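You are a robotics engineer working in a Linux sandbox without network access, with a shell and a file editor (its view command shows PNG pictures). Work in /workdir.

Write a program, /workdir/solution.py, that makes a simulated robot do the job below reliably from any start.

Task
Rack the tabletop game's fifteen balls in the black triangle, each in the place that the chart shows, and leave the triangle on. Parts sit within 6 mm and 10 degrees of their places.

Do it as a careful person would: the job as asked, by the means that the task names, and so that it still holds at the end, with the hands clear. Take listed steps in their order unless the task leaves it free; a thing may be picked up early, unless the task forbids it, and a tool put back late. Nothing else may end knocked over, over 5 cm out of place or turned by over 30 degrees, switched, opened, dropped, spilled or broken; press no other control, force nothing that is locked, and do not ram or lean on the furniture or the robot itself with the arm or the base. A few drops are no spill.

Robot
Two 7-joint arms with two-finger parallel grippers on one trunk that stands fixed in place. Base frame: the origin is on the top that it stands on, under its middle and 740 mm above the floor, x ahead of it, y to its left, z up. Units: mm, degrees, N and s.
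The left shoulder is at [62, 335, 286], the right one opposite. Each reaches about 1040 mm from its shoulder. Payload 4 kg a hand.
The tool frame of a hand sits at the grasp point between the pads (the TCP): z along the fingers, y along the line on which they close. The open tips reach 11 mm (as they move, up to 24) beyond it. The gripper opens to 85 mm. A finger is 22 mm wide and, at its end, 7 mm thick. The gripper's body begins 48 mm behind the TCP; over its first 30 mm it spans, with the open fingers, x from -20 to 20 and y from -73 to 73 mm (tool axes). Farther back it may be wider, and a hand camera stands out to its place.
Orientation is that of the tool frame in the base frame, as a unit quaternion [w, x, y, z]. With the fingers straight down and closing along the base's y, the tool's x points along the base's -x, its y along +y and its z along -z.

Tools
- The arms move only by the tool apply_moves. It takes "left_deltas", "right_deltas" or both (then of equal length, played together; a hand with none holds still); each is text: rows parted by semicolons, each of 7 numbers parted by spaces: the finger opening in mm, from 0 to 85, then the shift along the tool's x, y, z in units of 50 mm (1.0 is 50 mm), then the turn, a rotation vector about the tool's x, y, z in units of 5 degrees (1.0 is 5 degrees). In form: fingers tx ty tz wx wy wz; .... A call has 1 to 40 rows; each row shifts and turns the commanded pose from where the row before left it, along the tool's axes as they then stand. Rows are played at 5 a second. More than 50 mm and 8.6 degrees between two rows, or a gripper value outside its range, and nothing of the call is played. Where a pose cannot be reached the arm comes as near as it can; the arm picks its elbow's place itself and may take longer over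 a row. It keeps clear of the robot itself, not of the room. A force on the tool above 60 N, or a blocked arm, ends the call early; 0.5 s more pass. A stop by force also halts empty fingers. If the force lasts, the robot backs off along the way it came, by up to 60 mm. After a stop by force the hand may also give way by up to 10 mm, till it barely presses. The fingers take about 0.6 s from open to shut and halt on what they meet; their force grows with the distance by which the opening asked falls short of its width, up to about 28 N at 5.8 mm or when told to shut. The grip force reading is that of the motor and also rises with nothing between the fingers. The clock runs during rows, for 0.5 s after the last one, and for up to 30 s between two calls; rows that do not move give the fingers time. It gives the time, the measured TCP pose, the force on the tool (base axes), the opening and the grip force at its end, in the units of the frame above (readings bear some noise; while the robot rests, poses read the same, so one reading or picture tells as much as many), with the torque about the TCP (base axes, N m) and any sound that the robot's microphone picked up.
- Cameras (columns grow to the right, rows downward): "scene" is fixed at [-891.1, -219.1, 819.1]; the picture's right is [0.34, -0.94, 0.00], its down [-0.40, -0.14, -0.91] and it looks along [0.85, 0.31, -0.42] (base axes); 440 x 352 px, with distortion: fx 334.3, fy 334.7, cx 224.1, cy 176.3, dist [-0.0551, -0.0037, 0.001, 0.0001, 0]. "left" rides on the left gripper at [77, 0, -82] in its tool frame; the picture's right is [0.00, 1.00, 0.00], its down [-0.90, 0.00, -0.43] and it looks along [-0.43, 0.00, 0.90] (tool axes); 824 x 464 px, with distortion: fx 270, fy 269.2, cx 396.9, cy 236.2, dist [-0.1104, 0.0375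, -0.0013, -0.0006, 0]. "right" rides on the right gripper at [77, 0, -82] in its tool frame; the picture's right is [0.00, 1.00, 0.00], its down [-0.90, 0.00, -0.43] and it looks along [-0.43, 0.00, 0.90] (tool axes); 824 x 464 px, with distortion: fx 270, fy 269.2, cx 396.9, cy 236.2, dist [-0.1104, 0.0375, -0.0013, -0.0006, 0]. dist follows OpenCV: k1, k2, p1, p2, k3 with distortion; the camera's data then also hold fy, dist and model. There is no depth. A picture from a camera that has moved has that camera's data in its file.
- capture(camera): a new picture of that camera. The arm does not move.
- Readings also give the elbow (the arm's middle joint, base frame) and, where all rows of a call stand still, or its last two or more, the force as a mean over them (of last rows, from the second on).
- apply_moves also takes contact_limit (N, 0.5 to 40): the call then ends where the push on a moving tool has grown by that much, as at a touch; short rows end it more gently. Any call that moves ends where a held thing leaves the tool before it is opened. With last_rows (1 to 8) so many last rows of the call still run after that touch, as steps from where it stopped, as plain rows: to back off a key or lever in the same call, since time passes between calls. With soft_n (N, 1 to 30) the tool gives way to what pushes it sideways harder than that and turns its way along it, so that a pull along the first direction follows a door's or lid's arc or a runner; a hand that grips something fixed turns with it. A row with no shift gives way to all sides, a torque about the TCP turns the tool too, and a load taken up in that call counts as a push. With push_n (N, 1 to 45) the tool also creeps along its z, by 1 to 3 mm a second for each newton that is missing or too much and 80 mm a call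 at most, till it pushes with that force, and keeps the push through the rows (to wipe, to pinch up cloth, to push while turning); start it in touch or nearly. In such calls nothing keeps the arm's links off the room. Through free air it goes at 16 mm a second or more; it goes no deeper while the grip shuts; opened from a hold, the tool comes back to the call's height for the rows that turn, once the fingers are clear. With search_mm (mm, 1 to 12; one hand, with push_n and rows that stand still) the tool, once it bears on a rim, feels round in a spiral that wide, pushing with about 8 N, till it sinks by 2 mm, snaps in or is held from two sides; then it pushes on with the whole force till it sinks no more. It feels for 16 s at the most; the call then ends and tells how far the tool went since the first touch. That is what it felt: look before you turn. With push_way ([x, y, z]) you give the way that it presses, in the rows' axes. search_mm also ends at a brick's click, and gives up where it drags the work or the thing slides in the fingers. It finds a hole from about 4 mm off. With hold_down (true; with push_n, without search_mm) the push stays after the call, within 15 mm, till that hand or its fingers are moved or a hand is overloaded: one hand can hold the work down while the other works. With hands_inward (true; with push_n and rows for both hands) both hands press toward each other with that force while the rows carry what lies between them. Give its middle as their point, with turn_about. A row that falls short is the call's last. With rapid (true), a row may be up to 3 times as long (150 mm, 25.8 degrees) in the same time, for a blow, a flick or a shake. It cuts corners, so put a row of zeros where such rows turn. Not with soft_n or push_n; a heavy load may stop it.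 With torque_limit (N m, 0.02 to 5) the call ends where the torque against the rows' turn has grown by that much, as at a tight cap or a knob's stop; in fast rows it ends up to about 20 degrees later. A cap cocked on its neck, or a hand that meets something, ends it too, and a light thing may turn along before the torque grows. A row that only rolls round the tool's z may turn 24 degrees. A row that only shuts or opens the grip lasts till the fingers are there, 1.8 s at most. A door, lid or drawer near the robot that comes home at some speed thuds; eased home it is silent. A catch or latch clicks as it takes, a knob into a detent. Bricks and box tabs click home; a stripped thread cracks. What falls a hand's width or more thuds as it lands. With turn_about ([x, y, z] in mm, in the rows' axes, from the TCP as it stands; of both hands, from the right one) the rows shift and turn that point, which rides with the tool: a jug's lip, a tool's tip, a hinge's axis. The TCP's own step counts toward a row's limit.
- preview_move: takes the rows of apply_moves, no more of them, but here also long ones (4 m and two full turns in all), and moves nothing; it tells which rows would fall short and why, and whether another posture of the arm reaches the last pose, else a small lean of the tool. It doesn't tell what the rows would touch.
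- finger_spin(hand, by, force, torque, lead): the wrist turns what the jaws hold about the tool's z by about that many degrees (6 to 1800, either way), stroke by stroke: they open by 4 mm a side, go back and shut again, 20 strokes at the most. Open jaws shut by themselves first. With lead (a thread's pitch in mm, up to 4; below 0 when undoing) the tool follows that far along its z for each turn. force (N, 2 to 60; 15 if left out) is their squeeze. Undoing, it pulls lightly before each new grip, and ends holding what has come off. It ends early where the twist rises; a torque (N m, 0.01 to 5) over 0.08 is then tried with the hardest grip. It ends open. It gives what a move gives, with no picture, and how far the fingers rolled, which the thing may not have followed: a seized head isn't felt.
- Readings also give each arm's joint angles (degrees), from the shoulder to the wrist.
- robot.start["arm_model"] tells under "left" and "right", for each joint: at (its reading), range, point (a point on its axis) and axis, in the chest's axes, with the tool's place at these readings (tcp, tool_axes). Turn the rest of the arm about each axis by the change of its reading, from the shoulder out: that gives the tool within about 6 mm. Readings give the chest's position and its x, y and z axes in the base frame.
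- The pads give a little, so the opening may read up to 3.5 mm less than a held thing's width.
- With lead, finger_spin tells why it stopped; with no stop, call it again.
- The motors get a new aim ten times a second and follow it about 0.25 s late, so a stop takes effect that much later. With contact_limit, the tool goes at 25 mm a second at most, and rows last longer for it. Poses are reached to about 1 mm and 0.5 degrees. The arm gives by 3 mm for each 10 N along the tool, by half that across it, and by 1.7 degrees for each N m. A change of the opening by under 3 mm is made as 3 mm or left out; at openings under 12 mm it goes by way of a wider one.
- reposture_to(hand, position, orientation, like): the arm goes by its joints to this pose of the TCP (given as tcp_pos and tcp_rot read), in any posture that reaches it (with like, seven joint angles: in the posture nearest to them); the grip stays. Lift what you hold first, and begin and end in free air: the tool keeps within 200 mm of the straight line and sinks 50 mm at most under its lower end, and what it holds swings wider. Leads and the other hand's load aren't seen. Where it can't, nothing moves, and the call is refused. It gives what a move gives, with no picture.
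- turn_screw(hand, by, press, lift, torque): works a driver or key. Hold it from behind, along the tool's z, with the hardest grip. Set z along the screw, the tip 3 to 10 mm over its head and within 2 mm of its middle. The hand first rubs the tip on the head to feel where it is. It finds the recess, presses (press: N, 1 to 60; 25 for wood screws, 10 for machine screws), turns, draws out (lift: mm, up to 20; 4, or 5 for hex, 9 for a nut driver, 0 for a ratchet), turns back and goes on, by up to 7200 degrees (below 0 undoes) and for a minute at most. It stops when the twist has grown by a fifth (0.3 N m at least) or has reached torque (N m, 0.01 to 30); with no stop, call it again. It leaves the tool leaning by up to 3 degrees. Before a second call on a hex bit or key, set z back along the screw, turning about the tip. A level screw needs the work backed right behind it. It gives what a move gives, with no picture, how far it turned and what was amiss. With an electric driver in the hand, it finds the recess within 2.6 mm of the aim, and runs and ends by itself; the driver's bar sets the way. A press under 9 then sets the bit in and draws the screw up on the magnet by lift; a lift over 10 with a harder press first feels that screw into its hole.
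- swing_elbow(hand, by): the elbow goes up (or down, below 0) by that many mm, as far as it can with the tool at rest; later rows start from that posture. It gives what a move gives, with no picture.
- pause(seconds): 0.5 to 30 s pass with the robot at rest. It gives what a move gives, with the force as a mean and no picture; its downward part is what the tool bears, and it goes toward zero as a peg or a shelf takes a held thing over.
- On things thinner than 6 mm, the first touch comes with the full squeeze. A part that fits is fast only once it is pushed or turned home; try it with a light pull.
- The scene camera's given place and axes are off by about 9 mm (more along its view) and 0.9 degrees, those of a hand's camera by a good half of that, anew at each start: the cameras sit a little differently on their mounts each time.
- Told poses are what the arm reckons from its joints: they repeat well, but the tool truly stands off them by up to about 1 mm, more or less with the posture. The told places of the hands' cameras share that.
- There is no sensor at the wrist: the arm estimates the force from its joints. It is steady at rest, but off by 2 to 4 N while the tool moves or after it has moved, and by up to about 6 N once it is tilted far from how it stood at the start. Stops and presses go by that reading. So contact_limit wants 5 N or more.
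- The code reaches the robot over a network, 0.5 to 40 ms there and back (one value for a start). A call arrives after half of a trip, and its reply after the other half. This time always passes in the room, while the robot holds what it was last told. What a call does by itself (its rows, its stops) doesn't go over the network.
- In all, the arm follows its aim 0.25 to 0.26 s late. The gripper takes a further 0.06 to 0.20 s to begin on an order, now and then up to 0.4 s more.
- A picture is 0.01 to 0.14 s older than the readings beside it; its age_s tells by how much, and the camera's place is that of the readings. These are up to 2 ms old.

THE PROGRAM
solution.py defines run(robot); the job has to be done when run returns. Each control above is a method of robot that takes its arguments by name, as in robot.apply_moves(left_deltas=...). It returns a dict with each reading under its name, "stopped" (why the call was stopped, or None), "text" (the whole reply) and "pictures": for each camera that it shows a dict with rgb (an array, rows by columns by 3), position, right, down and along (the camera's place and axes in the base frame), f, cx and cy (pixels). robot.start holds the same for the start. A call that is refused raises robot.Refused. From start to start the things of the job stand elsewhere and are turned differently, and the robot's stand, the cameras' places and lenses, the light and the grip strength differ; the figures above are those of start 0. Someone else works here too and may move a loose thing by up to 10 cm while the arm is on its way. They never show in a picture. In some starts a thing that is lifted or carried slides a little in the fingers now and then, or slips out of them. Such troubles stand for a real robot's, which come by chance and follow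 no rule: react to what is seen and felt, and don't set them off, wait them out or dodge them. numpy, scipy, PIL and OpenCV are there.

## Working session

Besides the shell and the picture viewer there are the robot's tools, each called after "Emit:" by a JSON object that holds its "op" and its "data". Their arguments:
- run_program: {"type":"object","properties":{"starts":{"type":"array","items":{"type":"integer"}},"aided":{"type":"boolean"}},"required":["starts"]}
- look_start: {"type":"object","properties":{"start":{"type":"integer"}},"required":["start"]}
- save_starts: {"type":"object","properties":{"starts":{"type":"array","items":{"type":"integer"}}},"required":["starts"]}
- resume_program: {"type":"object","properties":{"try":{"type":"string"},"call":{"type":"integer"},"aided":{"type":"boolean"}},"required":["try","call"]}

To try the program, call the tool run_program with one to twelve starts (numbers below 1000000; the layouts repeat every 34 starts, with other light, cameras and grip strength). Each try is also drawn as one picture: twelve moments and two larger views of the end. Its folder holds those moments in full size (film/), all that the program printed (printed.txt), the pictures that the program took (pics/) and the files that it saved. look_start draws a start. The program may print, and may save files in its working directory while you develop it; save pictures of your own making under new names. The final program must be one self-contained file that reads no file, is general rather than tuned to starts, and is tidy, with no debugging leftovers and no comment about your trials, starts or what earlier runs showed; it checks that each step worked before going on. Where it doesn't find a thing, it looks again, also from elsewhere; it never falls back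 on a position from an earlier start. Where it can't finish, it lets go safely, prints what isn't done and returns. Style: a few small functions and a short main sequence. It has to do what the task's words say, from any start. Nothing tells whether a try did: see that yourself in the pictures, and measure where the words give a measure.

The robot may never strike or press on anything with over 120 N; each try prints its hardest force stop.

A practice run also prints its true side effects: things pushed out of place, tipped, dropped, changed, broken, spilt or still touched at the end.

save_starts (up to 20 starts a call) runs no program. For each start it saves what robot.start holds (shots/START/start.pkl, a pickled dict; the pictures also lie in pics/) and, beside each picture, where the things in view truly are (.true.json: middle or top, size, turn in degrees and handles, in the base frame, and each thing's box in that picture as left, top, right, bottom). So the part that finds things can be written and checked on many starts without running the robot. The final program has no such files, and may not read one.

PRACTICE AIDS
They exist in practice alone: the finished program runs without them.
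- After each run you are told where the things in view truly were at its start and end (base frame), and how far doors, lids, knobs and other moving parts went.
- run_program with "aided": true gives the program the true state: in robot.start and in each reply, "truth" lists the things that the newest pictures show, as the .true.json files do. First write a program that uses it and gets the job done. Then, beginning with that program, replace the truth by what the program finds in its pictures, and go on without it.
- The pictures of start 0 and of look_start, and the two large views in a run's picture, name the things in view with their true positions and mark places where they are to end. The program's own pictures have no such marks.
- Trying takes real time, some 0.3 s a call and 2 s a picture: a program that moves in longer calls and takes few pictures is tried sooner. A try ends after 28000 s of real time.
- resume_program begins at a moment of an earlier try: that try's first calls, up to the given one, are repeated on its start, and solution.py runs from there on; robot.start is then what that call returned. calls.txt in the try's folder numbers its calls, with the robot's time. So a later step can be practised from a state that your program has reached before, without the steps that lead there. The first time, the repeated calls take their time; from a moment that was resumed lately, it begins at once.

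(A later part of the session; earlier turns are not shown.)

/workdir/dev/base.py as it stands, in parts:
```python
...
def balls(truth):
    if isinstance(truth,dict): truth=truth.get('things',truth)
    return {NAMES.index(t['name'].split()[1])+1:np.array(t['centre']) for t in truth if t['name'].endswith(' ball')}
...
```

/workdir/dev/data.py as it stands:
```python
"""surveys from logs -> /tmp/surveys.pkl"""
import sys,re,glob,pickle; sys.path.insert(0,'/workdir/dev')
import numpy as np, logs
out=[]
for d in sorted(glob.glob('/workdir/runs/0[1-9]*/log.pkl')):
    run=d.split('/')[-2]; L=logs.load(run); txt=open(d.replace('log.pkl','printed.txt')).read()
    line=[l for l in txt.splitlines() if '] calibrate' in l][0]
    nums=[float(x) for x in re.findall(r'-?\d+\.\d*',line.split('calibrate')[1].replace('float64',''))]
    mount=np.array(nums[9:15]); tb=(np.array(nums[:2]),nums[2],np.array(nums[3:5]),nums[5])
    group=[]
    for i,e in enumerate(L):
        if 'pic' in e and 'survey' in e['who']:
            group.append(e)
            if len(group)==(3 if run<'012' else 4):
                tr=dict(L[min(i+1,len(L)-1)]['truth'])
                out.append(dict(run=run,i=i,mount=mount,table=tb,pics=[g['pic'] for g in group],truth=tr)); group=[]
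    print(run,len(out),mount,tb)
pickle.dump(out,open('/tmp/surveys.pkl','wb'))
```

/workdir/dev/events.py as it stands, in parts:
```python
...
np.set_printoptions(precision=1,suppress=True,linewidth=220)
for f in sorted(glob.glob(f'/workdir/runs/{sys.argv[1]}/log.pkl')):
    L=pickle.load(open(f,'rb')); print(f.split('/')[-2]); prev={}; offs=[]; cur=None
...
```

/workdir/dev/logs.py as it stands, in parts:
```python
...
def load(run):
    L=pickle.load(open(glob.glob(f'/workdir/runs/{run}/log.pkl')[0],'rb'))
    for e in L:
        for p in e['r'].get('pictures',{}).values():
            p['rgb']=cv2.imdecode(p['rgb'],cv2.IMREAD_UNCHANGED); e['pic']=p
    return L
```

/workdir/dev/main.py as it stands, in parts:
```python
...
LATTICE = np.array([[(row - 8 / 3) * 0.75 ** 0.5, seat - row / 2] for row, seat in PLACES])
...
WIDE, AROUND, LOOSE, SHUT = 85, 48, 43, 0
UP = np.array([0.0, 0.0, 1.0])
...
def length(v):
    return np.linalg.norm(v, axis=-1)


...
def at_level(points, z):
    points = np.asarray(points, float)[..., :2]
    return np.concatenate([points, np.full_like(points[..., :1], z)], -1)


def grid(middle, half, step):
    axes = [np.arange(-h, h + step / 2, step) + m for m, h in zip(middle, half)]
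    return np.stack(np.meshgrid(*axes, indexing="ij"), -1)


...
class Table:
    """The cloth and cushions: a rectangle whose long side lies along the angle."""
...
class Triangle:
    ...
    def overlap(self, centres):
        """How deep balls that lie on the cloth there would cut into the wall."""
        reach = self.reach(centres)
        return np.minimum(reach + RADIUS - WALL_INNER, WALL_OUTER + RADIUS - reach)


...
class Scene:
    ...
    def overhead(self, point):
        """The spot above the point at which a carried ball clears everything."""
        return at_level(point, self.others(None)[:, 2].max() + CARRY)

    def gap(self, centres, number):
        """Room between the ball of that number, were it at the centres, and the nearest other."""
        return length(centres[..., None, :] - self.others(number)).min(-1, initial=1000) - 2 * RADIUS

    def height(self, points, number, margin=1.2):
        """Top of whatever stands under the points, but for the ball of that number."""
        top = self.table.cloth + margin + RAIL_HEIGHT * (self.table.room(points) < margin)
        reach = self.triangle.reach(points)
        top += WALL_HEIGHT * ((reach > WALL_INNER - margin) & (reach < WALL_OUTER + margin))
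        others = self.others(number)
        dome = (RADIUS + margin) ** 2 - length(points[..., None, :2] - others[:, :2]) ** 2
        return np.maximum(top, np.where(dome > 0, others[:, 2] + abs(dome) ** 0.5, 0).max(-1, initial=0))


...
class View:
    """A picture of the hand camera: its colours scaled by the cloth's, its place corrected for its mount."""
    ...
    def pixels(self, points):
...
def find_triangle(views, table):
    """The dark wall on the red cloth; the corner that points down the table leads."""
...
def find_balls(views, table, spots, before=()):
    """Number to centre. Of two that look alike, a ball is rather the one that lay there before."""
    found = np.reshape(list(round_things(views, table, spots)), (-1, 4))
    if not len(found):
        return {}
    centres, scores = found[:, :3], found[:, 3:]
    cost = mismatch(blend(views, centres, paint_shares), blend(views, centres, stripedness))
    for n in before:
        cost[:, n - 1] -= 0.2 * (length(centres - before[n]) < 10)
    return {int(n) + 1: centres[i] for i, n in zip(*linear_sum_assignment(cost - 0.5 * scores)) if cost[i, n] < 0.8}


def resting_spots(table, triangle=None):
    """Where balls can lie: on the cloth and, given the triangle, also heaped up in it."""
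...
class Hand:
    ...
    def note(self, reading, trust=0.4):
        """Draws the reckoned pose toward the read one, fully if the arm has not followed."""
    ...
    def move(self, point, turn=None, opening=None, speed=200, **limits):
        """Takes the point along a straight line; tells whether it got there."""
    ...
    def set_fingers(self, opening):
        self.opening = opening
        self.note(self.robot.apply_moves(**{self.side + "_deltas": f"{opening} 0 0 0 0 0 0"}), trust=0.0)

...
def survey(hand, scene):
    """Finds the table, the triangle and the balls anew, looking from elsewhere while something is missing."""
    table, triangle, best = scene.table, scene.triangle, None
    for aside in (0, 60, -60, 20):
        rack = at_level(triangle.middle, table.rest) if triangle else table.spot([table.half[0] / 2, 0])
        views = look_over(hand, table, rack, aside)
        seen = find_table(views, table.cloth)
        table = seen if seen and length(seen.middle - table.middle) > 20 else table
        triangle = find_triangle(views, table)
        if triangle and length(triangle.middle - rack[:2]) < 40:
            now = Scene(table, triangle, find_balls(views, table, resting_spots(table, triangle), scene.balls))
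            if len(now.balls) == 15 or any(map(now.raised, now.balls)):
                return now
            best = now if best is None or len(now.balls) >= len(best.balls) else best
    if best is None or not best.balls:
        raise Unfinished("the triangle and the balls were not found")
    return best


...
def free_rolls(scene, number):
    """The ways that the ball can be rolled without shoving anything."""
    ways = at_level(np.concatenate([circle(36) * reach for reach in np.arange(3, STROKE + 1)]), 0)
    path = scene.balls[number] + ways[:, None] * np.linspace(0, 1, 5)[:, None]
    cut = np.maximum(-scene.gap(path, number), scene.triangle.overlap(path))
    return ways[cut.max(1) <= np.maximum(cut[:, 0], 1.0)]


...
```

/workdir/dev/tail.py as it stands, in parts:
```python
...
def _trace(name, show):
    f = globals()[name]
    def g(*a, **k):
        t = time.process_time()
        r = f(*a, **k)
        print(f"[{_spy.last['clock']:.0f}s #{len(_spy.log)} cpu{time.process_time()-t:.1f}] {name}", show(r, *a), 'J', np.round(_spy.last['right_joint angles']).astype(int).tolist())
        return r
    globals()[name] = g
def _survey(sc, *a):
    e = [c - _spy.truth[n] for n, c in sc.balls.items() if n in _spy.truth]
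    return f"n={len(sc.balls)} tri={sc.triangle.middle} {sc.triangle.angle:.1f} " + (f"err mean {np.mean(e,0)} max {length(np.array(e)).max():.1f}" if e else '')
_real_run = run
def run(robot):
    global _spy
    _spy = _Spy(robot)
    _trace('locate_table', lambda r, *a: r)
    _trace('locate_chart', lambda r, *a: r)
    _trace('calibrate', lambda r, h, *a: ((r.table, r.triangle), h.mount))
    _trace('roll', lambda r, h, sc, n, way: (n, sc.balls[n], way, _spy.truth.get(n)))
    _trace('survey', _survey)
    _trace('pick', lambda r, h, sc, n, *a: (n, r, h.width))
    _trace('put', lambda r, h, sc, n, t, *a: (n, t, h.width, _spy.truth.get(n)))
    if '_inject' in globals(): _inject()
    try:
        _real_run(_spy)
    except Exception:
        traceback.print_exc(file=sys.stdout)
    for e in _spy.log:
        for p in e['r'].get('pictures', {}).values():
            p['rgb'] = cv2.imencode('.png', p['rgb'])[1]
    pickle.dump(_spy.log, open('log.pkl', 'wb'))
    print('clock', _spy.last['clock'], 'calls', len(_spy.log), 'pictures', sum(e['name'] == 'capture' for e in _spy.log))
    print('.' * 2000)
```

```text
..................................................................................................................................................................................................................................................................................................................................................................................................................................................................................................................................................................................................................................................................................................................................................................................................................................................................................................................................................................................................................................................................................................................................................................................................................................................................................................................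..............................................................................................................................................................................................................................................................................................................................................................................................................................................................................................................................................................................................................................................................................................................................................................

start 21: the program ran to its end; ended at 464 s after 317 calls; force stops 0; side effects: none; picture: runs/012_start21/film.png
truly, at the start (base frame, mm): mini one ball middle [455.0, -85.0, 69.0], turned 26.0 degrees; mini nine ball middle [384.0, -259.0, 69.0], turned 32.0 degrees; mini two ball middle [317.0, -258.0, 69.0], turned 34.0 degrees; mini three ball middle [386.0, -89.0, 69.0], turned -9.0 degrees; mini eight ball middle [528.0, -173.0, 69.0], turned 17.0 degrees; mini ten ball middle [529.0, -86.0, 69.0], turned -4.0 degrees; mini eleven ball middle [321.0, -86.0, 69.0], turned -4.0 degrees; mini four ball middle [254.0, -256.0, 69.0], turned 5.0 degrees; mini twelve ball middle [461.0, -173.0, 69.0], turned -18.0 degrees; mini five ball middle [387.0, -169.0, 69.0], turned -29.0 degrees; mini six ball middle [531.0, -253.0, 69.0], turned -3.0 degrees; mini thirteen ball middle [456.0, -257.0, 69.0], turned -17.0 degrees; mini fourteen ball middle [245.0, -87.0, 69.0], turned -9.0 degrees; mini seven ball middle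 [255.0, -174.0, 69.0], turned -1.0 degrees; mini fifteen ball middle [320.0, -167.0, 69.0], turned 15.0 degrees; tabletop pool game middle [510.0, -165.0, 38.0], turned 0.0 degrees
truly, at the end (base frame, mm): mini one ball middle [611.0, -165.0, 69.0], turned 26.0 degrees; mini nine ball middle [643.0, -184.0, 69.0], turned 92.0 degrees; mini two ball middle [644.0, -145.0, 69.0], turned -25.0 degrees; mini three ball middle [677.0, -204.0, 69.0], turned -9.0 degrees; mini eight ball middle [677.0, -165.0, 69.0], turned 17.0 degrees; mini ten ball middle [678.0, -125.0, 69.0], turned -3.0 degrees; mini eleven ball middle [712.0, -222.0, 69.0], turned 57.0 degrees; mini four ball middle [713.0, -184.0, 69.0], turned 62.0 degrees; mini twelve ball middle [712.0, -146.0, 69.0], turned -18.0 degrees; mini five ball middle [712.0, -108.0, 69.0], turned -89.0 degrees; mini six ball middle [745.0, -241.0, 69.0], turned -64.0 degrees; mini thirteen ball middle [746.0, -203.0, 69.0], turned -76.0 degrees; mini fourteen ball middle [746.0, -165.0, 69.0], turned -9.0 degrees; mini seven ball middle [746.0, -127.0, 69.0], turned 59.0 degrees; mini fifteen ball middle [745.0, -87.0, 69.0], turned 75.0 degrees; tabletop pool game middle [510.0, -165.0, 38.0], turned 0.0 degrees
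vey n=15 tri=[ 699.8 -165. ] 0.1 err mean [-0.3 -0.1  0.7] max 1.4 J [33, -5, -7, 117, -1, 68, -39]
[450s #303 cpu0.1] pick (8, True, 38.1) J [20, 35, 3, 92, -2, 53, -16]
[458s #309 cpu0.0] put (8, array([ 677.4, -165.1,   69.7]), 43.5, array([ 677., -165.,   69.])) J [16, 52, 3, 50, -3, 78, -13]
[464s #317 cpu1.4] survey n=15 tri=[ 700.  -164.7] 0.1 err mean [-0.3 -0.1  0.7] max 1.3 J [39, -5, -1, 117, 0, 68, -40]
Done: all fifteen balls are in their places.
clock 464.1 calls 317 pictures 104
.............................................................................................................................................................................................................................................................................................................................................................................................................................................................................................................................................................................................................................................................................................................................................................................................................................................................................................................................................................................................................................................................................................................................................................................................................................................................................................................................................................................................................................................................................................................................................................................................................................................................................................................................................................................................................................................................................................................................................................................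...................................................................................................

start 22: the program ran to its end; ended at 470 s after 317 calls; force stops 0; side effects: none; picture: runs/012_start22/film.png
truly, at the start (base frame, mm): mini one ball middle [455.0, -85.0, 69.0], turned 26.0 degrees; mini nine ball middle [384.0, -259.0, 69.0], turned 32.0 degrees; mini two ball middle [317.0, -258.0, 69.0], turned 34.0 degrees; mini three ball middle [386.0, -89.0, 69.0], turned -9.0 degrees; mini eight ball middle [528.0, -173.0, 69.0], turned 17.0 degrees; mini ten ball middle [529.0, -86.0, 69.0], turned -4.0 degrees; mini eleven ball middle [321.0, -86.0, 69.0], turned -4.0 degrees; mini four ball middle [254.0, -256.0, 69.0], turned 5.0 degrees; mini twelve ball middle [461.0, -173.0, 69.0], turned -18.0 degrees; mini five ball middle [387.0, -169.0, 69.0], turned -29.0 degrees; mini six ball middle [531.0, -253.0, 69.0], turned -3.0 degrees; mini thirteen ball middle [456.0, -257.0, 69.0], turned -17.0 degrees; mini fourteen ball middle [245.0, -87.0, 69.0], turned -9.0 degrees; mini seven ball middle [255.0, -174.0, 69.0], turned -1.0 degrees; mini fifteen ball middle [320.0, -167.0, 69.0], turned 15.0 degrees; rack chart middle [541.0, 212.0, 120.0], turned -18.0 degrees
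truly, at the end (base frame, mm): mini one ball middle [611.0, -165.0, 69.0], turned 26.0 degrees; mini nine ball middle [645.0, -184.0, 69.0], turned 92.0 degrees; mini two ball middle [645.0, -146.0, 69.0], turned -25.0 degrees; mini three ball middle [678.0, -203.0, 69.0], turned -9.0 degrees; mini eight ball middle [679.0, -165.0, 69.0], turned 17.0 degrees; mini ten ball middle [678.0, -127.0, 69.0], turned -3.0 degrees; mini eleven ball middle [712.0, -222.0, 69.0], turned 56.0 degrees; mini twelve ball middle [713.0, -146.0, 69.0], turned -18.0 degrees; mini five ball middle [712.0, -107.0, 69.0], turned -89.0 degrees; mini six ball middle [745.0, -242.0, 69.0], turned -63.0 degrees; mini thirteen ball middle [746.0, -203.0, 69.0], turned -77.0 degrees; mini fifteen ball middle [744.0, -87.0, 69.0], turned 76.0 degrees; tabletop pool game middle [510.0, -165.0, 38.0], turned 0.0 degrees; rack chart middle [541.0, 212.0, 120.0], turned -18.0 degrees
y n=15 tri=[ 700.6 -164.3] -0.2 err mean [ 0.1  0.2 -0.2] max 1.3 J [30, -5, -9, 117, -1, 68, -39]
[456s #303 cpu0.1] pick (8, True, 37.8) J [18, 35, -2, 92, 1, 54, -20]
[464s #309 cpu0.0] put (8, array([ 678.3, -164.3,   68.8]), 43.7, array([ 679., -165.,   69.])) J [15, 52, 0, 50, 0, 77, -15]
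[470s #317 cpu1.4] survey n=15 tri=[ 700.7 -164.6] -0.2 err mean [ 0.4  0.2 -0.2] max 4.0 J [34, -5, -5, 117, -1, 68, -39]
Done: all fifteen balls are in their places.
clock 470.4 calls 317 pictures 104
................................................................................................................................................................................................................................................................................................................................................................................................................................................................................................................................................................................................................................................................................................................................................................................................................................................................................................................................................................................................................................................................................................................................................................................................................................................................................................................................................................................................................................................................................................................................................................................................................................................................................................................................................................................................................................................................................................................................................................................................................................................................................

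start 23: the program ran to its end; ended at 503 s after 341 calls; force stops 0; side effects: none; picture: runs/012_start23/film.png
truly, at the start (base frame, mm): mini one ball middle [455.0, -85.0, 69.0], turned 26.0 degrees; mini nine ball middle [384.0, -259.0, 69.0], turned 32.0 degrees; mini two ball middle [317.0, -258.0, 69.0], turned 34.0 degrees; mini three ball middle [386.0, -89.0, 69.0], turned -9.0 degrees; mini eight ball middle [529.0, -172.0, 69.0], turned 17.0 degrees; mini ten ball middle [529.0, -86.0, 69.0], turned -3.0 degrees; mini eleven ball middle [321.0, -85.0, 69.0], turned -4.0 degrees; mini four ball middle [254.0, -256.0, 69.0], turned 5.0 degrees; mini twelve ball middle [461.0, -173.0, 69.0], turned -18.0 degrees; mini five ball middle [387.0, -169.0, 69.0], turned -29.0 degrees; mini six ball middle [531.0, -253.0, 69.0], turned -3.0 degrees; mini thirteen ball middle [456.0, -257.0, 69.0], turned -17.0 degrees; mini fourteen ball middle [245.0, -87.0, 69.0], turned -9.0 degrees; mini seven ball middle [255.0, -174.0, 69.0], turned -1.0 degrees; mini fifteen ball middle [320.0, -167.0, 69.0], turned 15.0 degrees; tabletop pool game middle [510.0, -165.0, 38.0], turned 0.0 degrees
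truly, at the end (base frame, mm): mini one ball middle [611.0, -164.0, 69.0], turned 25.0 degrees; mini nine ball middle [645.0, -184.0, 69.0], turned 91.0 degrees; mini two ball middle [644.0, -144.0, 69.0], turned -26.0 degrees; mini three ball middle [678.0, -204.0, 69.0], turned -9.0 degrees; mini eight ball middle [677.0, -164.0, 69.0], turned 17.0 degrees; mini ten ball middle [678.0, -125.0, 69.0], turned -4.0 degrees; mini eleven ball middle [711.0, -222.0, 69.0], turned 57.0 degrees; mini four ball middle [712.0, -182.0, 69.0], turned 63.0 degrees; mini twelve ball middle [711.0, -144.0, 69.0], turned -18.0 degrees; mini five ball middle [711.0, -106.0, 69.0], turned -89.0 degrees; mini six ball middle [744.0, -241.0, 69.0], turned -63.0 degrees; mini thirteen ball middle [745.0, -203.0, 69.0], turned -77.0 degrees; mini fourteen ball middle [745.0, -165.0, 69.0], turned -9.0 degrees; mini seven ball middle [745.0, -127.0, 69.0], turned 58.0 degrees; mini fifteen ball middle [745.0, -87.0, 69.0], turned 75.0 degrees; tabletop pool game middle [510.0, -165.0, 38.0], turned 0.0 degrees
 J [16, 52, 3, 49, -2, 79, -14]
[486s #329 cpu1.5] survey n=15 tri=[ 699.6 -164.6] -0.1 err mean [-0.5 -0.3  1.8] max 12.6 J [38, -5, -2, 117, 0, 68, -40]
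[496s #333 cpu0.0] roll (8, array([ 673.9, -160.2,   80.6]), array([0., 0., 0.]), array([ 677., -164.,   69.])) J [18, 51, 8, 51, -6, 78, -12]
[503s #341 cpu1.2] survey n=15 tri=[ 699.5 -164.5] -0.2 err mean [-0.3 -0.4  1.1] max 1.6 J [43, -6, 3, 117, 0, 68, -40]
Done: all fifteen balls are in their places.
clock 502.8 calls 341 pictures 112
................................................................................................................................................................................................................................................................................................................................................................................................................................................................................................................................................................................................................................................................................................................................................................................................................................................................................................................................................................................................................................................................................................................................................................................................................................................................................................................................................................................................................................................................................................................................................................................................................................................................................................................................................................................................................................................................................................................................................................................................................................................................................

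start 24: the program ran to its end; ended at 469 s after 317 calls; force stops 0; side effects: none; picture: runs/012_start24/film.png
truly, at the start (base frame, mm): mini one ball middle [455.0, -85.0, 69.0], turned 26.0 degrees; mini nine ball middle [384.0, -259.0, 69.0], turned 32.0 degrees; mini two ball middle [317.0, -258.0, 69.0], turned 34.0 degrees; mini three ball middle [386.0, -89.0, 69.0], turned -9.0 degrees; mini eight ball middle [528.0, -173.0, 69.0], turned 17.0 degrees; mini ten ball middle [529.0, -86.0, 69.0], turned -4.0 degrees; mini eleven ball middle [321.0, -86.0, 69.0], turned -4.0 degrees; mini four ball middle [254.0, -256.0, 69.0], turned 5.0 degrees; mini twelve ball middle [461.0, -173.0, 69.0], turned -18.0 degrees; mini five ball middle [387.0, -169.0, 69.0], turned -29.0 degrees; mini six ball middle [531.0, -253.0, 69.0], turned -3.0 degrees; mini thirteen ball middle [456.0, -257.0, 69.0], turned -17.0 degrees; mini fourteen ball middle [245.0, -87.0, 69.0], turned -9.0 degrees; mini seven ball middle [255.0, -174.0, 69.0], turned -1.0 degrees; mini fifteen ball middle [320.0, -167.0, 69.0], turned 15.0 degrees; rack chart middle [514.0, 228.0, 120.0], turned 23.0 degrees
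truly, at the end (base frame, mm): mini one ball middle [610.0, -166.0, 69.0], turned 25.0 degrees; mini nine ball middle [644.0, -186.0, 69.0], turned 91.0 degrees; mini two ball middle [645.0, -147.0, 69.0], turned -26.0 degrees; mini three ball middle [677.0, -204.0, 69.0], turned -10.0 degrees; mini eight ball middle [678.0, -166.0, 69.0], turned 17.0 degrees; mini ten ball middle [678.0, -127.0, 69.0], turned -3.0 degrees; mini eleven ball middle [711.0, -224.0, 69.0], turned 56.0 degrees; mini four ball middle [712.0, -184.0, 69.0], turned 64.0 degrees; mini twelve ball middle [711.0, -146.0, 69.0], turned -19.0 degrees; mini five ball middle [712.0, -108.0, 69.0], turned -89.0 degrees; mini six ball middle [744.0, -242.0, 69.0], turned -62.0 degrees; mini thirteen ball middle [745.0, -204.0, 69.0], turned -77.0 degrees; mini fourteen ball middle [745.0, -165.0, 69.0], turned -10.0 degrees; mini seven ball middle [745.0, -127.0, 69.0], turned 57.0 degrees; mini fifteen ball middle [744.0, -88.0, 69.0], turned 75.0 degrees; tabletop pool game middle [510.0, -165.0, 38.0], turned 0.0 degrees
y n=15 tri=[ 699.9 -166.7] -0.1 err mean [ 0.2 -0.7  0.4] max 1.4 J [32, -5, -7, 117, -1, 68, -39]
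[455s #303 cpu0.1] pick (8, True, 38.0) J [20, 35, 2, 92, -2, 53, -17]
[463s #309 cpu0.0] put (8, array([ 677.5, -166.7,   69.4]), 43.7, array([ 678., -166.,   69.])) J [16, 52, 3, 51, -2, 77, -14]
[469s #317 cpu1.2] survey n=15 tri=[ 699.5 -166.7] -0.0 err mean [-0.  -0.8  0.4] max 2.9 J [38, -5, -2, 117, 0, 68, -40]
Done: all fifteen balls are in their places.
clock 469.3 calls 317 pictures 104
................................................................................................................................................................................................................................................................................................................................................................................................................................................................................................................................................................................................................................................................................................................................................................................................................................................................................................................................................................................................................................................................................................................................................................................................................................................................................................................................................................................................................................................................................................................................................................................................................................................................................................................................................................................................................................................................................................................................................................................................................................................................................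

start 25: the program ran to its end; ended at 463 s after 317 calls; force stops 0; side effects: none; picture: runs/012_start25/film.png
truly, at the start (base frame, mm): mini one ball middle [455.0, -85.0, 69.0], turned 26.0 degrees; mini nine ball middle [384.0, -259.0, 69.0], turned 32.0 degrees; mini two ball middle [317.0, -258.0, 69.0], turned 34.0 degrees; mini three ball middle [386.0, -89.0, 69.0], turned -9.0 degrees; mini eight ball middle [528.0, -173.0, 69.0], turned 17.0 degrees; mini ten ball middle [529.0, -86.0, 69.0], turned -4.0 degrees; mini eleven ball middle [321.0, -86.0, 69.0], turned -4.0 degrees; mini four ball middle [254.0, -256.0, 69.0], turned 5.0 degrees; mini twelve ball middle [461.0, -173.0, 69.0], turned -18.0 degrees; mini five ball middle [387.0, -169.0, 69.0], turned -29.0 degrees; mini six ball middle [531.0, -253.0, 69.0], turned -3.0 degrees; mini thirteen ball middle [456.0, -257.0, 69.0], turned -17.0 degrees; mini fourteen ball middle [245.0, -87.0, 69.0], turned -9.0 degrees; mini seven ball middle [255.0, -174.0, 69.0], turned -1.0 degrees; mini fifteen ball middle [320.0, -167.0, 69.0], turned 15.0 degrees; rack chart middle [545.0, 219.0, 120.0], turned 12.0 degrees
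truly, at the end (base frame, mm): mini one ball middle [611.0, -165.0, 69.0], turned 24.0 degrees; mini nine ball middle [643.0, -184.0, 69.0], turned 93.0 degrees; mini two ball middle [644.0, -144.0, 69.0], turned -26.0 degrees; mini three ball middle [678.0, -203.0, 69.0], turned -10.0 degrees; mini eight ball middle [679.0, -164.0, 69.0], turned 19.0 degrees; mini ten ball middle [678.0, -124.0, 69.0], turned -3.0 degrees; mini eleven ball middle [711.0, -222.0, 69.0], turned 56.0 degrees; mini four ball middle [712.0, -184.0, 69.0], turned 63.0 degrees; mini twelve ball middle [712.0, -145.0, 69.0], turned -17.0 degrees; mini five ball middle [712.0, -107.0, 69.0], turned -88.0 degrees; mini six ball middle [744.0, -241.0, 69.0], turned -63.0 degrees; mini thirteen ball middle [744.0, -203.0, 69.0], turned -77.0 degrees; mini fourteen ball middle [745.0, -165.0, 69.0], turned -9.0 degrees; mini seven ball middle [745.0, -127.0, 69.0], turned 58.0 degrees; mini fifteen ball middle [744.0, -87.0, 69.0], turned 75.0 degrees; tabletop pool game middle [510.0, -165.0, 38.0], turned 0.0 degrees
y n=15 tri=[ 699.5 -162.8] -0.1 err mean [-0.2  1.3  0.7] max 2.1 J [33, -5, -6, 117, -1, 68, -40]
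[449s #303 cpu0.1] pick (8, True, 38.0) J [20, 35, 3, 91, -2, 54, -17]
[457s #309 cpu0.0] put (8, array([ 677.1, -162.7,   69.7]), 43.2, array([ 679., -164.,   69.])) J [16, 52, 3, 50, -2, 78, -14]
[463s #317 cpu1.3] survey n=15 tri=[ 699.6 -162.8] -0.1 err mean [-0.2  1.2  0.7] max 2.1 J [39, -5, -1, 117, 0, 68, -41]
Done: all fifteen balls are in their places.
clock 463.1 calls 317 pictures 104
................................................................................................................................................................................................................................................................................................................................................................................................................................................................................................................................................................................................................................................................................................................................................................................................................................................................................................................................................................................................................................................................................................................................................................................................................................................................................................................................................................................................................................................................................................................................................................................................................................................................................................................................................................................................................................................................................................................................................................................................................................................................................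

start 28: the program ran to its end; ended at 478 s after 329 calls; force stops 0; side effects: none; picture: runs/012_start28/film.png
truly, at the start (base frame, mm): mini one ball middle [505.0, -85.0, 69.0], turned 26.0 degrees; mini nine ball middle [434.0, -259.0, 69.0], turned 32.0 degrees; mini two ball middle [367.0, -258.0, 69.0], turned 34.0 degrees; mini three ball middle [436.0, -89.0, 69.0], turned -9.0 degrees; mini eight ball middle [579.0, -172.0, 69.0], turned 17.0 degrees; mini ten ball middle [579.0, -86.0, 69.0], turned -3.0 degrees; mini eleven ball middle [371.0, -85.0, 69.0], turned -4.0 degrees; mini four ball middle [304.0, -256.0, 69.0], turned 5.0 degrees; mini twelve ball middle [511.0, -173.0, 69.0], turned -18.0 degrees; mini five ball middle [437.0, -169.0, 69.0], turned -29.0 degrees; mini six ball middle [581.0, -253.0, 69.0], turned -3.0 degrees; mini thirteen ball middle [506.0, -257.0, 69.0], turned -17.0 degrees; mini fourteen ball middle [295.0, -86.0, 69.0], turned -9.0 degrees; mini seven ball middle [305.0, -174.0, 69.0], turned -1.0 degrees; mini fifteen ball middle [370.0, -167.0, 69.0], turned 15.0 degrees; tabletop pool game middle [560.0, -165.0, 38.0], turned 0.0 degrees
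truly, at the end (base frame, mm): mini one ball middle [662.0, -164.0, 69.0], turned 26.0 degrees; mini nine ball middle [695.0, -184.0, 69.0], turned 92.0 degrees; mini two ball middle [694.0, -144.0, 69.0], turned -29.0 degrees; mini three ball middle [728.0, -204.0, 69.0], turned -9.0 degrees; mini eight ball middle [728.0, -165.0, 69.0], turned 16.0 degrees; mini ten ball middle [729.0, -124.0, 69.0], turned -4.0 degrees; mini eleven ball middle [763.0, -223.0, 69.0], turned 57.0 degrees; mini four ball middle [763.0, -184.0, 69.0], turned 64.0 degrees; mini twelve ball middle [763.0, -145.0, 69.0], turned -19.0 degrees; mini five ball middle [763.0, -106.0, 69.0], turned -87.0 degrees; mini six ball middle [796.0, -241.0, 69.0], turned -63.0 degrees; mini thirteen ball middle [796.0, -203.0, 69.0], turned -77.0 degrees; mini fourteen ball middle [797.0, -164.0, 69.0], turned -9.0 degrees; mini seven ball middle [796.0, -126.0, 69.0], turned 59.0 degrees; mini fifteen ball middle [796.0, -88.0, 69.0], turned 73.0 degrees; tabletop pool game middle [560.0, -165.0, 38.0], turned 0.0 degrees
 survey n=15 tri=[ 752.6 -164.4] -0.1 err mean [ 1.3 -0.2  0.9] max 2.8 J [29, 1, -4, 111, 0, 68, -34]
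[464s #315 cpu0.0] pick (8, True, 38.1) J [17, 40, 1, 81, -1, 59, -16]
[472s #321 cpu0.0] put (8, array([ 730.3, -164.4,   69.9]), 43.1, array([ 728., -165.,   69.])) J [14, 63, 2, 27, -2, 90, -14]
[478s #329 cpu1.3] survey n=15 tri=[ 752.9 -164.2] -0.1 err mean [1.9 0.1 0.9] max 4.5 J [32, 1, -1, 111, 0, 68, -34]
Done: all fifteen balls are in their places.
clock 478.1 calls 329 pictures 108
................................................................................................................................................................................................................................................................................................................................................................................................................................................................................................................................................................................................................................................................................................................................................................................................................................................................................................................................................................................................................................................................................................................................................................................................................................................................................................................................................................................................................................................................................................................................................................................................................................................................................................................................................................................................................................................................................................................................................................................................................................................................................

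start 31: the program ran to its end; ended at 468 s after 317 calls; force stops 0; side effects: none; picture: runs/012_start31/film.png
truly, at the start (base frame, mm): mini one ball middle [505.0, -85.0, 69.0], turned 26.0 degrees; mini nine ball middle [434.0, -259.0, 69.0], turned 32.0 degrees; mini two ball middle [367.0, -258.0, 69.0], turned 34.0 degrees; mini three ball middle [436.0, -89.0, 69.0], turned -9.0 degrees; mini eight ball middle [579.0, -172.0, 69.0], turned 17.0 degrees; mini ten ball middle [579.0, -86.0, 69.0], turned -3.0 degrees; mini eleven ball middle [371.0, -85.0, 69.0], turned -4.0 degrees; mini four ball middle [304.0, -256.0, 69.0], turned 5.0 degrees; mini twelve ball middle [511.0, -173.0, 69.0], turned -18.0 degrees; mini five ball middle [437.0, -169.0, 69.0], turned -29.0 degrees; mini six ball middle [581.0, -253.0, 69.0], turned -3.0 degrees; mini thirteen ball middle [506.0, -257.0, 69.0], turned -17.0 degrees; mini fourteen ball middle [295.0, -86.0, 69.0], turned -9.0 degrees; mini seven ball middle [305.0, -174.0, 69.0], turned -1.0 degrees; mini fifteen ball middle [370.0, -167.0, 69.0], turned 15.0 degrees; rack chart middle [594.0, 257.0, 120.0], turned -20.0 degrees
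truly, at the end (base frame, mm): mini one ball middle [661.0, -164.0, 69.0], turned 25.0 degrees; mini nine ball middle [694.0, -184.0, 69.0], turned 92.0 degrees; mini two ball middle [694.0, -144.0, 69.0], turned -26.0 degrees; mini three ball middle [727.0, -203.0, 69.0], turned -9.0 degrees; mini eight ball middle [727.0, -165.0, 69.0], turned 16.0 degrees; mini ten ball middle [728.0, -125.0, 69.0], turned -1.0 degrees; mini eleven ball middle [762.0, -223.0, 69.0], turned 55.0 degrees; mini four ball middle [763.0, -185.0, 69.0], turned 63.0 degrees; mini twelve ball middle [761.0, -145.0, 69.0], turned -18.0 degrees; mini five ball middle [761.0, -106.0, 69.0], turned -88.0 degrees; mini six ball middle [795.0, -241.0, 69.0], turned -62.0 degrees; mini thirteen ball middle [796.0, -203.0, 69.0], turned -77.0 degrees; mini fourteen ball middle [796.0, -164.0, 69.0], turned -8.0 degrees; mini seven ball middle [795.0, -126.0, 69.0], turned 59.0 degrees; mini fifteen ball middle [794.0, -87.0, 69.0], turned 74.0 degrees; tabletop pool game middle [560.0, -165.0, 38.0], turned 0.0 degrees
urvey n=15 tri=[ 749.5 -163.6] -0.1 err mean [-0.9  0.5  0.8] max 1.9 J [27, 0, -7, 112, 0, 68, -34]
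[454s #303 cpu0.1] pick (8, True, 38.1) J [16, 40, -1, 81, 1, 59, -17]
[462s #309 cpu0.0] put (8, array([ 727.2, -163.5,   69.8]), 43.5, array([ 727., -165.,   69.])) J [14, 62, 0, 30, 0, 88, -14]
[468s #317 cpu1.2] survey n=15 tri=[ 749.  -163.7] -0.0 err mean [-1.3  0.3  0.8] max 2.1 J [31, 0, -4, 112, 0, 68, -35]
Done: all fifteen balls are in their places.
clock 468.2 calls 317 pictures 104
................................................................................................................................................................................................................................................................................................................................................................................................................................................................................................................................................................................................................................................................................................................................................................................................................................................................................................................................................................................................................................................................................................................................................................................................................................................................................................................................................................................................................................................................................................................................................................................................................................................................................................................................................................................................................................................................................................................................................................................................................................................................................
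```

```bash
cd /workdir; python dev/events.py '012*' | paste - - | cut -c1-200; grep -h -E "roll|STOP|SOUND|False" runs/012*/printed.txt | cut -c1-160; cd dev; python data.py > /dev/null; cat > t22.py <<'E'
import sys,pickle; sys.path.insert(0,'/workdir/dev')
from main import *
S=pickle.load(open('/tmp/surveys.pkl','rb')); tiles=[]
for run in sys.argv[1:]:
    s=[s for s in S if s['run']==run][-1]; row=[]
    for p in s['pics'][:2]:
        v=View(p,s['mount']); u,w=v.pixels(np.array(s['truth'][8],float)); u,w=int(u),int(w)
        row.append(cv2.resize(p['rgb'][w-45:w+45,u-45:u+45,::-1],None,fx=3.5,fy=3.5,interpolation=cv2.INTER_CUBIC))
    tiles.append(np.vstack(row))
cv2.imwrite('/tmp/e.png',np.hstack(tiles))
E
python t22.py 012_start15 012_start23 012_start22 012_start28
```

```text
012_start15	  carries 15 first offset mean [ 1.4 -0.3 19.5] sd [0.9 0.3 0.4] max change 6.3
   slide 34 mini fourteen ball [ 0.4  0.  19.1] [ 0.7  0.2 19.4] [ 0.2  0.2 13.2] [ 0.6 -0.4 13.1] [ 1.  -0.2 13.2]	   slide 129 mini five ball [ 0.6 -0.6 19.5] [ 0.6 -0.5 19.5] [-0.1  0.  16.3] [ 0.1
   slide 148 mini eleven ball [ 0.4 -0.3 19.4] [ 1.2 -0.4 19.3] [ 1.   0.4 13.7] [ 1.   0.1 14. ] [ 1.1  0.5 13.5]	   slide 205 mini two ball [ 0.8 -0.2 20.1] [ 1.4  0.1 15.4] [ 0.7  0.3 15.6] [ 1.   
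012_start17	  carries 15 first offset mean [ 0.5 -1.  18.8] sd [0.9 0.5 0.5] max change 2.0
012_start18	  carries 15 first offset mean [ 0.8  0.4 19.5] sd [0.9 0.3 0.5] max change 1.5
012_start19	  carries 15 first offset mean [ 0.2  0.1 19. ] sd [0.6 0.4 0.6] max change 1.4
012_start20	  carries 15 first offset mean [ 0.9  0.2 19.4] sd [0.7 0.3 0.5] max change 1.2
012_start21	  carries 15 first offset mean [ 1.   0.1 19.2] sd [0.6 0.3 0.5] max change 5.0
   slide 34 mini fourteen ball [-0.2  0.3 19.1] [ 0.3 -0.2 19.2] [ 0.5  0.3 14.9] [ 0.5  0.7 14.2] [ 0.6  0.6 15. ]	012_start22
  carries 15 first offset mean [ 0.4  0.6 18.5] sd [0.6 0.4 0.5] max change 1.9	012_start23
  carries 15 first offset mean [ 0.2  0.1 19.5] sd [0.6 0.3 0.6] max change 1.2	012_start24
  carries 15 first offset mean [ 0.7 -0.4 18.8] sd [1.  0.4 0.4] max change 3.2	   slide 72 mini seven ball [ 2.  -0.7 19.1] [ 2.  -0.9 18.3] [ 1.5  0.5 16.6] [ 1.7 -0.1 15.9] [ 2.2  0.4 16.1]
012_start25	  carries 15 first offset mean [ 0.5  0.3 19.2] sd [0.7 0.3 0.5] max change 1.3
012_start28	  carries 15 first offset mean [-0.7  0.4 19.4] sd [0.9 0.4 0.5] max change 2.7
   slide 256 mini ten ball [-1.7  0.7 19.6] [-1.6  0.2 20.2] [-1.4 -0.2 18. ] [-1.5  0.  17.5] [-1.4 -0.2 17.6]	012_start31
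  carries 15 first offset mean [ 1.4  0.8 19.4] sd [0.7 0.3 0.6] max change 2.3	
[473s #321 cpu0.0] roll (8, array([ 675.5, -159.3,   70.1]), array([ 1.7, -4.7,  0. ]), array([ 679., -166.,   69.])) J [20, 53, 13, 50, -11, 78, -79]
[479s #321 cpu0.0] roll (8, array([ 674.5, -159.9,   82.4]), array([0., 0., 0.]), array([ 678., -163.,   69.])) J [16, 52, 3, 49, -2, 79, -14]
[496s #333 cpu0.0] roll (8, array([ 673.9, -160.2,   80.6]), array([0., 0., 0.]), array([ 677., -164.,   69.])) J [18, 51, 8, 51, -6, 78, -12]
[318s #206 cpu0.0] roll (5, array([ 759.7, -107.7,   69.9]), array([4.7, 1.7, 0. ]), array([ 763., -106.,   69.])) J [19, 69, 17, 14, -16, 91, 5]
```

View /tmp/e.png

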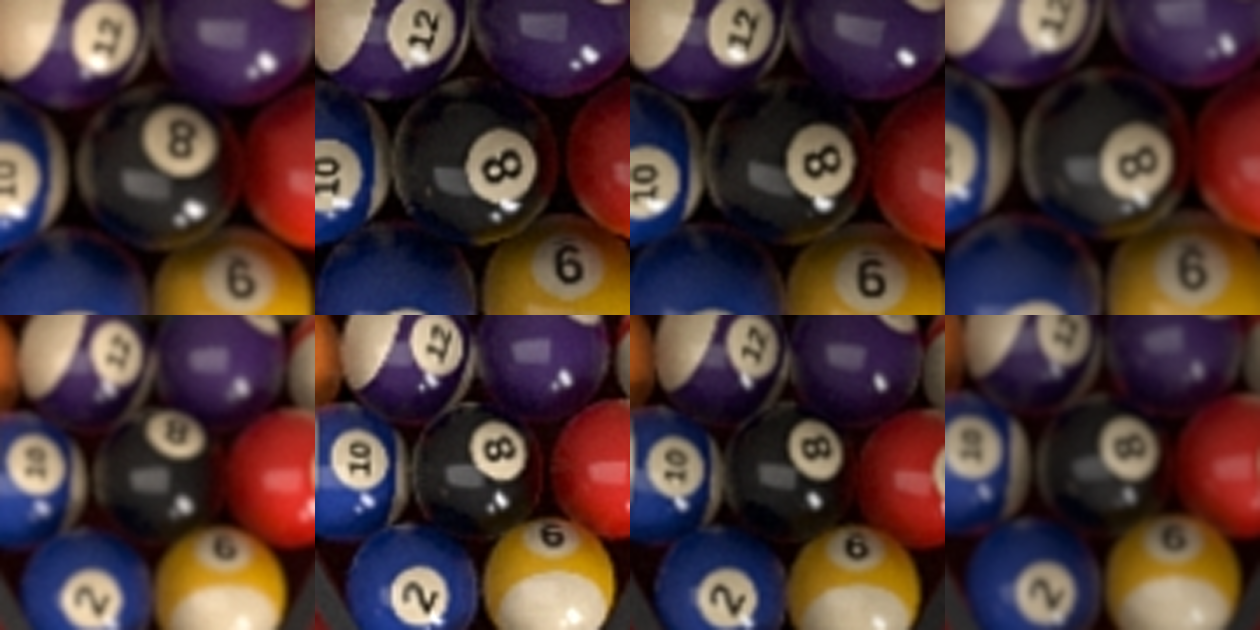

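```bash
cd /workdir/dev && python - <<'E'
s=open('main.py').read()
s=s.replace('''    def height(self, points, number, margin=1.2):''','''    def cut(self, centres, number):
        """How deep the ball of that number, lying at the centres, would cut into another or the wall."""
        return np.maximum(-self.gap(centres, number), self.triangle.overlap(centres))

    def settle(self):
        """Corrects the balls, the faintest first, by what must hold: none cuts into another or floats over a hole."""
        for number, centre in reversed(self.balls.items()):
            spots = at_level(grid(centre[:2], (7, 7), 0.5).reshape(-1, 2), self.table.rest)
            spots = spots[self.cut(spots, number) < 1.2]
            if len(spots) and centre[2] < self.table.rest + 20:
                self.balls[number] = spots[length(spots - centre).argmin()]

    def height(self, points, number, margin=1.2):''')
s=s.replace('''    cut = np.maximum(-scene.gap(path, number), scene.triangle.overlap(path))
''','''    cut = scene.cut(path, number)
''')
s=s.replace('''            if len(now.balls) == 15 or''','''            now.settle()
            if len(now.balls) == 15 or''')
s=s.replace('''"""Number to centre. Of two that look alike, a ball is rather the one that lay there before."""''','''"""Number to centre, the clearest first. Of two that look alike, a ball is rather the one that lay there before."""''')
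open('main.py','w').write(s)
E
cat > t23.py <<'E'
import sys,pickle,time,fnmatch; sys.path.insert(0,'/workdir/dev')
from main import *
np.set_printoptions(precision=1,suppress=True,linewidth=200)
S=[s for s in pickle.load(open('/tmp/surveys.pkl','rb')) if fnmatch.fnmatch(s['run'],sys.argv[1])]
out=[]
for s in S[int(sys.argv[3])::int(sys.argv[2])]:
    tb=Table(*s['table']); vs=[View(p,s['mount']) for p in s['pics']]; tr=find_triangle(vs,tb)
    B=find_balls(vs,tb,resting_spots(tb,tr)); sc=Scene(tb,tr,dict(B)); sc.settle()
    out.append((s['run'],s['i'],B,sc.balls,tr.middle,s['truth']))
pickle.dump(out,open(f'/tmp/o{sys.argv[3]}.pkl','wb'))
E
cat > t24.py <<'E'
import pickle,numpy as np
np.set_printoptions(precision=1,suppress=True,linewidth=200)
O=pickle.load(open('/tmp/o0.pkl','rb'))+pickle.load(open('/tmp/o1.pkl','rb')); E=[]
for run,i,B,B2,tm,T in O:
    if len(B)<15: print('missing',run,i,set(range(1,16))-set(B))
    t=T['black triangle'][:2]+[22,0]; bias=tm-t
    for n in B:
        inside=T[n][0]>t[0]-100
        e1=np.r_[B[n][:2]-bias-T[n][:2],B[n][2]-T[n][2]]; e2=np.r_[B2[n][:2]-bias-T[n][:2],B2[n][2]-T[n][2]]
        E.append((n,inside,np.hypot(*e1[:2]),np.hypot(*e2[:2]),*e2[:2]))
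        if np.hypot(*e1[:2])>3.6 or abs(e1[2])>3 or np.hypot(*e2[:2])>3.6: print(run,i,n,inside,e1,e2)
E=np.array(E)
for ins in (0,1):
    for k in (2,3): print(ins,k,'rms',np.array([np.sqrt((E[(E[:,0]==n)&(E[:,1]==ins),k]**2).mean()) for n in range(1,16)]))
    print('mean',E[E[:,1]==ins,4:].mean(0))
E
(python t23.py '012*' 2 0 & python t23.py '012*' 2 1; wait); python t24.py
```

```text
012_start23 316 8 True [-3.5  3.7 13.5] [-1.5  1.2  1.1]
012_start15 316 8 True [-2.1  3.8  1.1] [-1.1  1.3  1.1]
0 2 rms [0.6 1.1 1.  1.6 0.6 0.9 1.2 0.9 0.8 0.9 1.1 0.6 0.8 1.1 1.4]
0 3 rms [0.6 1.1 1.  1.6 0.6 0.9 1.2 0.9 0.8 0.9 1.1 0.6 0.8 1.1 1.4]
mean [-0.3 -0.2]
1 2 rms [0.9 0.6 0.6 0.7 0.6 0.7 0.8 2.5 0.6 0.6 0.9 0.7 0.7 0.8 0.8]
1 3 rms [0.9 0.6 0.6 0.7 0.6 0.7 0.8 1.8 0.6 0.6 0.9 0.7 0.7 0.8 0.8]
mean [-0.3 -0.1]
```

```bash
cd /workdir/dev && cat > faults.py <<'E'

# ---- development fault injection (not part of the final program)
def _inject():
    import os
    start = int(os.getcwd().split('start')[-1]); rng = np.random.default_rng(start); real = globals()['put']; count = [0]
    when = set(rng.choice(np.arange(1, 16), 4, replace=False).tolist())
    def put(hand, scene, n, target):
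        count[0] += 1
        if count[0] not in when:
            return real(hand, scene, n, target)
        goal = scene.overhead(target); way = goal - hand.point; rows = int(length(way) / 24) + 1
        share = rng.uniform(0, 1) if start % 2 else rng.uniform(0.65, 1.05)
        k = min(int(share * rows), rows); step = hand.turn.inv().apply(way / rows) / 50
        text = [f"{0 if i < k else 48} " + " ".join(f"{v:.4f}" for v in step * (i < rows)) + " 0 0 0" for i in range(k + 3)]
        hand.note(hand.robot.apply_moves(right_deltas="; ".join(text)), trust=1.0)
        hand.set_fingers(SHUT)
        print('   SLIP', n, 'share', round(share, 2), 'at', hand.point, 'width', hand.width)
        hand.move(scene.overhead(hand.point) + 30 * UP, speed=70)
    globals()['put'] = put
E
python - <<'E'
t=open('/workdir/dev/tail.py').read()
t=t.replace("print('.' * 2000)","print('.' * 2400)")
t=t.replace("_trace('roll',","_trace('tidy', lambda r, h, sc, tg, st: {n: sc.balls[n].round().astype(int).tolist() for n in st})\n    _trace('roll',")
t=t.replace("""f"n={len(sc.balls)} tri""","""f"n={len(sc.balls)} {set(range(1,16))-set(sc.balls) or ''} tri""")
t=t.replace(""", 'J', np.round(_spy.last['right_joint angles']).astype(int).tolist())""",""", 'J3', round(_spy.last['right_joint angles'][2]))""")
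open('/workdir/dev/tail.py','w').write(t)
E
cat > check.py <<'E'
"""true end state of aided runs"""
import sys,pickle,glob,numpy as np; sys.path.insert(0,'/workdir/dev')
from main import *
np.set_printoptions(precision=1,suppress=True,linewidth=220)
chart=[14,12,7,4,13,5,11,15,6,2,9,10,3,1,8]
for f in sorted(glob.glob(f'/workdir/runs/{sys.argv[1]}/log.pkl')):
    L=pickle.load(open(f,'rb')); T=L[-1]['truth']; mid=T['tabletop pool game'][:2]+[190,0]
    P=at_level(mid+LATTICE*38.5,69); e={n:length(T[n]-p) for n,p in zip(chart,P)}
    tri=[x for l in L for x in l['r'].get('truth') or [] if x['name']=='black triangle'][-1]
    txt=open(f.replace('log.pkl','printed.txt')).read()
    print(f.split('/')[-2],'max',round(max(e.values()),1),{n:T[n].astype(int).tolist() for n in e if e[n]>6} or '','tri',np.array(tri['centre'])[:2]+[22,0]-mid,tri['yaw'],'slips',txt.count('SLIP'),'rolls',txt.count('] roll'),'picks',txt.count('] pick'),'failed',txt.count('False'),'stops',txt.count('STOP'),[l for l in txt.splitlines() if l.startswith(('Done','Not','Trace'))])
E
cd /workdir && cat dev/main.py dev/tail.py dev/faults.py > solution.py && python -c "import solution" && python dev/check.py '012*' | cut -c1-120
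```

```text
012_start15 max 1.8  tri [0. 1.] 90.0 slips 0 rolls 1 picks 15 failed 0 stops 0 ['Done: all fifteen balls are in their p
012_start17 max 2.7  tri [ 0. -1.] 90.0 slips 0 rolls 0 picks 15 failed 0 stops 0 ['Done: all fifteen balls are in their
012_start18 max 2.0  tri [0. 0.] 90.0 slips 0 rolls 0 picks 15 failed 0 stops 0 ['Done: all fifteen balls are in their p
012_start19 max 1.8  tri [0. 0.] 90.0 slips 0 rolls 0 picks 15 failed 0 stops 0 ['Done: all fifteen balls are in their p
012_start20 max 2.4  tri [0. 0.] 90.0 slips 0 rolls 0 picks 15 failed 0 stops 0 ['Done: all fifteen balls are in their p
012_start21 max 1.9  tri [0. 0.] 90.0 slips 0 rolls 0 picks 15 failed 0 stops 0 ['Done: all fifteen balls are in their p
012_start22 max 1.9  tri [0. 0.] 90.0 slips 0 rolls 0 picks 15 failed 0 stops 0 ['Done: all fifteen balls are in their p
012_start23 max 2.4  tri [0. 1.] 90.0 slips 0 rolls 2 picks 15 failed 0 stops 0 ['Done: all fifteen balls are in their p
012_start24 max 1.8  tri [ 0. -1.] 90.0 slips 0 rolls 0 picks 15 failed 0 stops 0 ['Done: all fifteen balls are in their
012_start25 max 2.5  tri [-1.  1.] 90.0 slips 0 rolls 0 picks 15 failed 0 stops 0 ['Done: all fifteen balls are in their
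012_start28 max 2.8  tri [1. 1.] 90.0 slips 0 rolls 1 picks 15 failed 0 stops 0 ['Done: all fifteen balls are in their p
012_start31 max 2.0  tri [0. 1.] 90.0 slips 0 rolls 0 picks 15 failed 0 stops 0 ['Done: all fifteen balls are in their p
```

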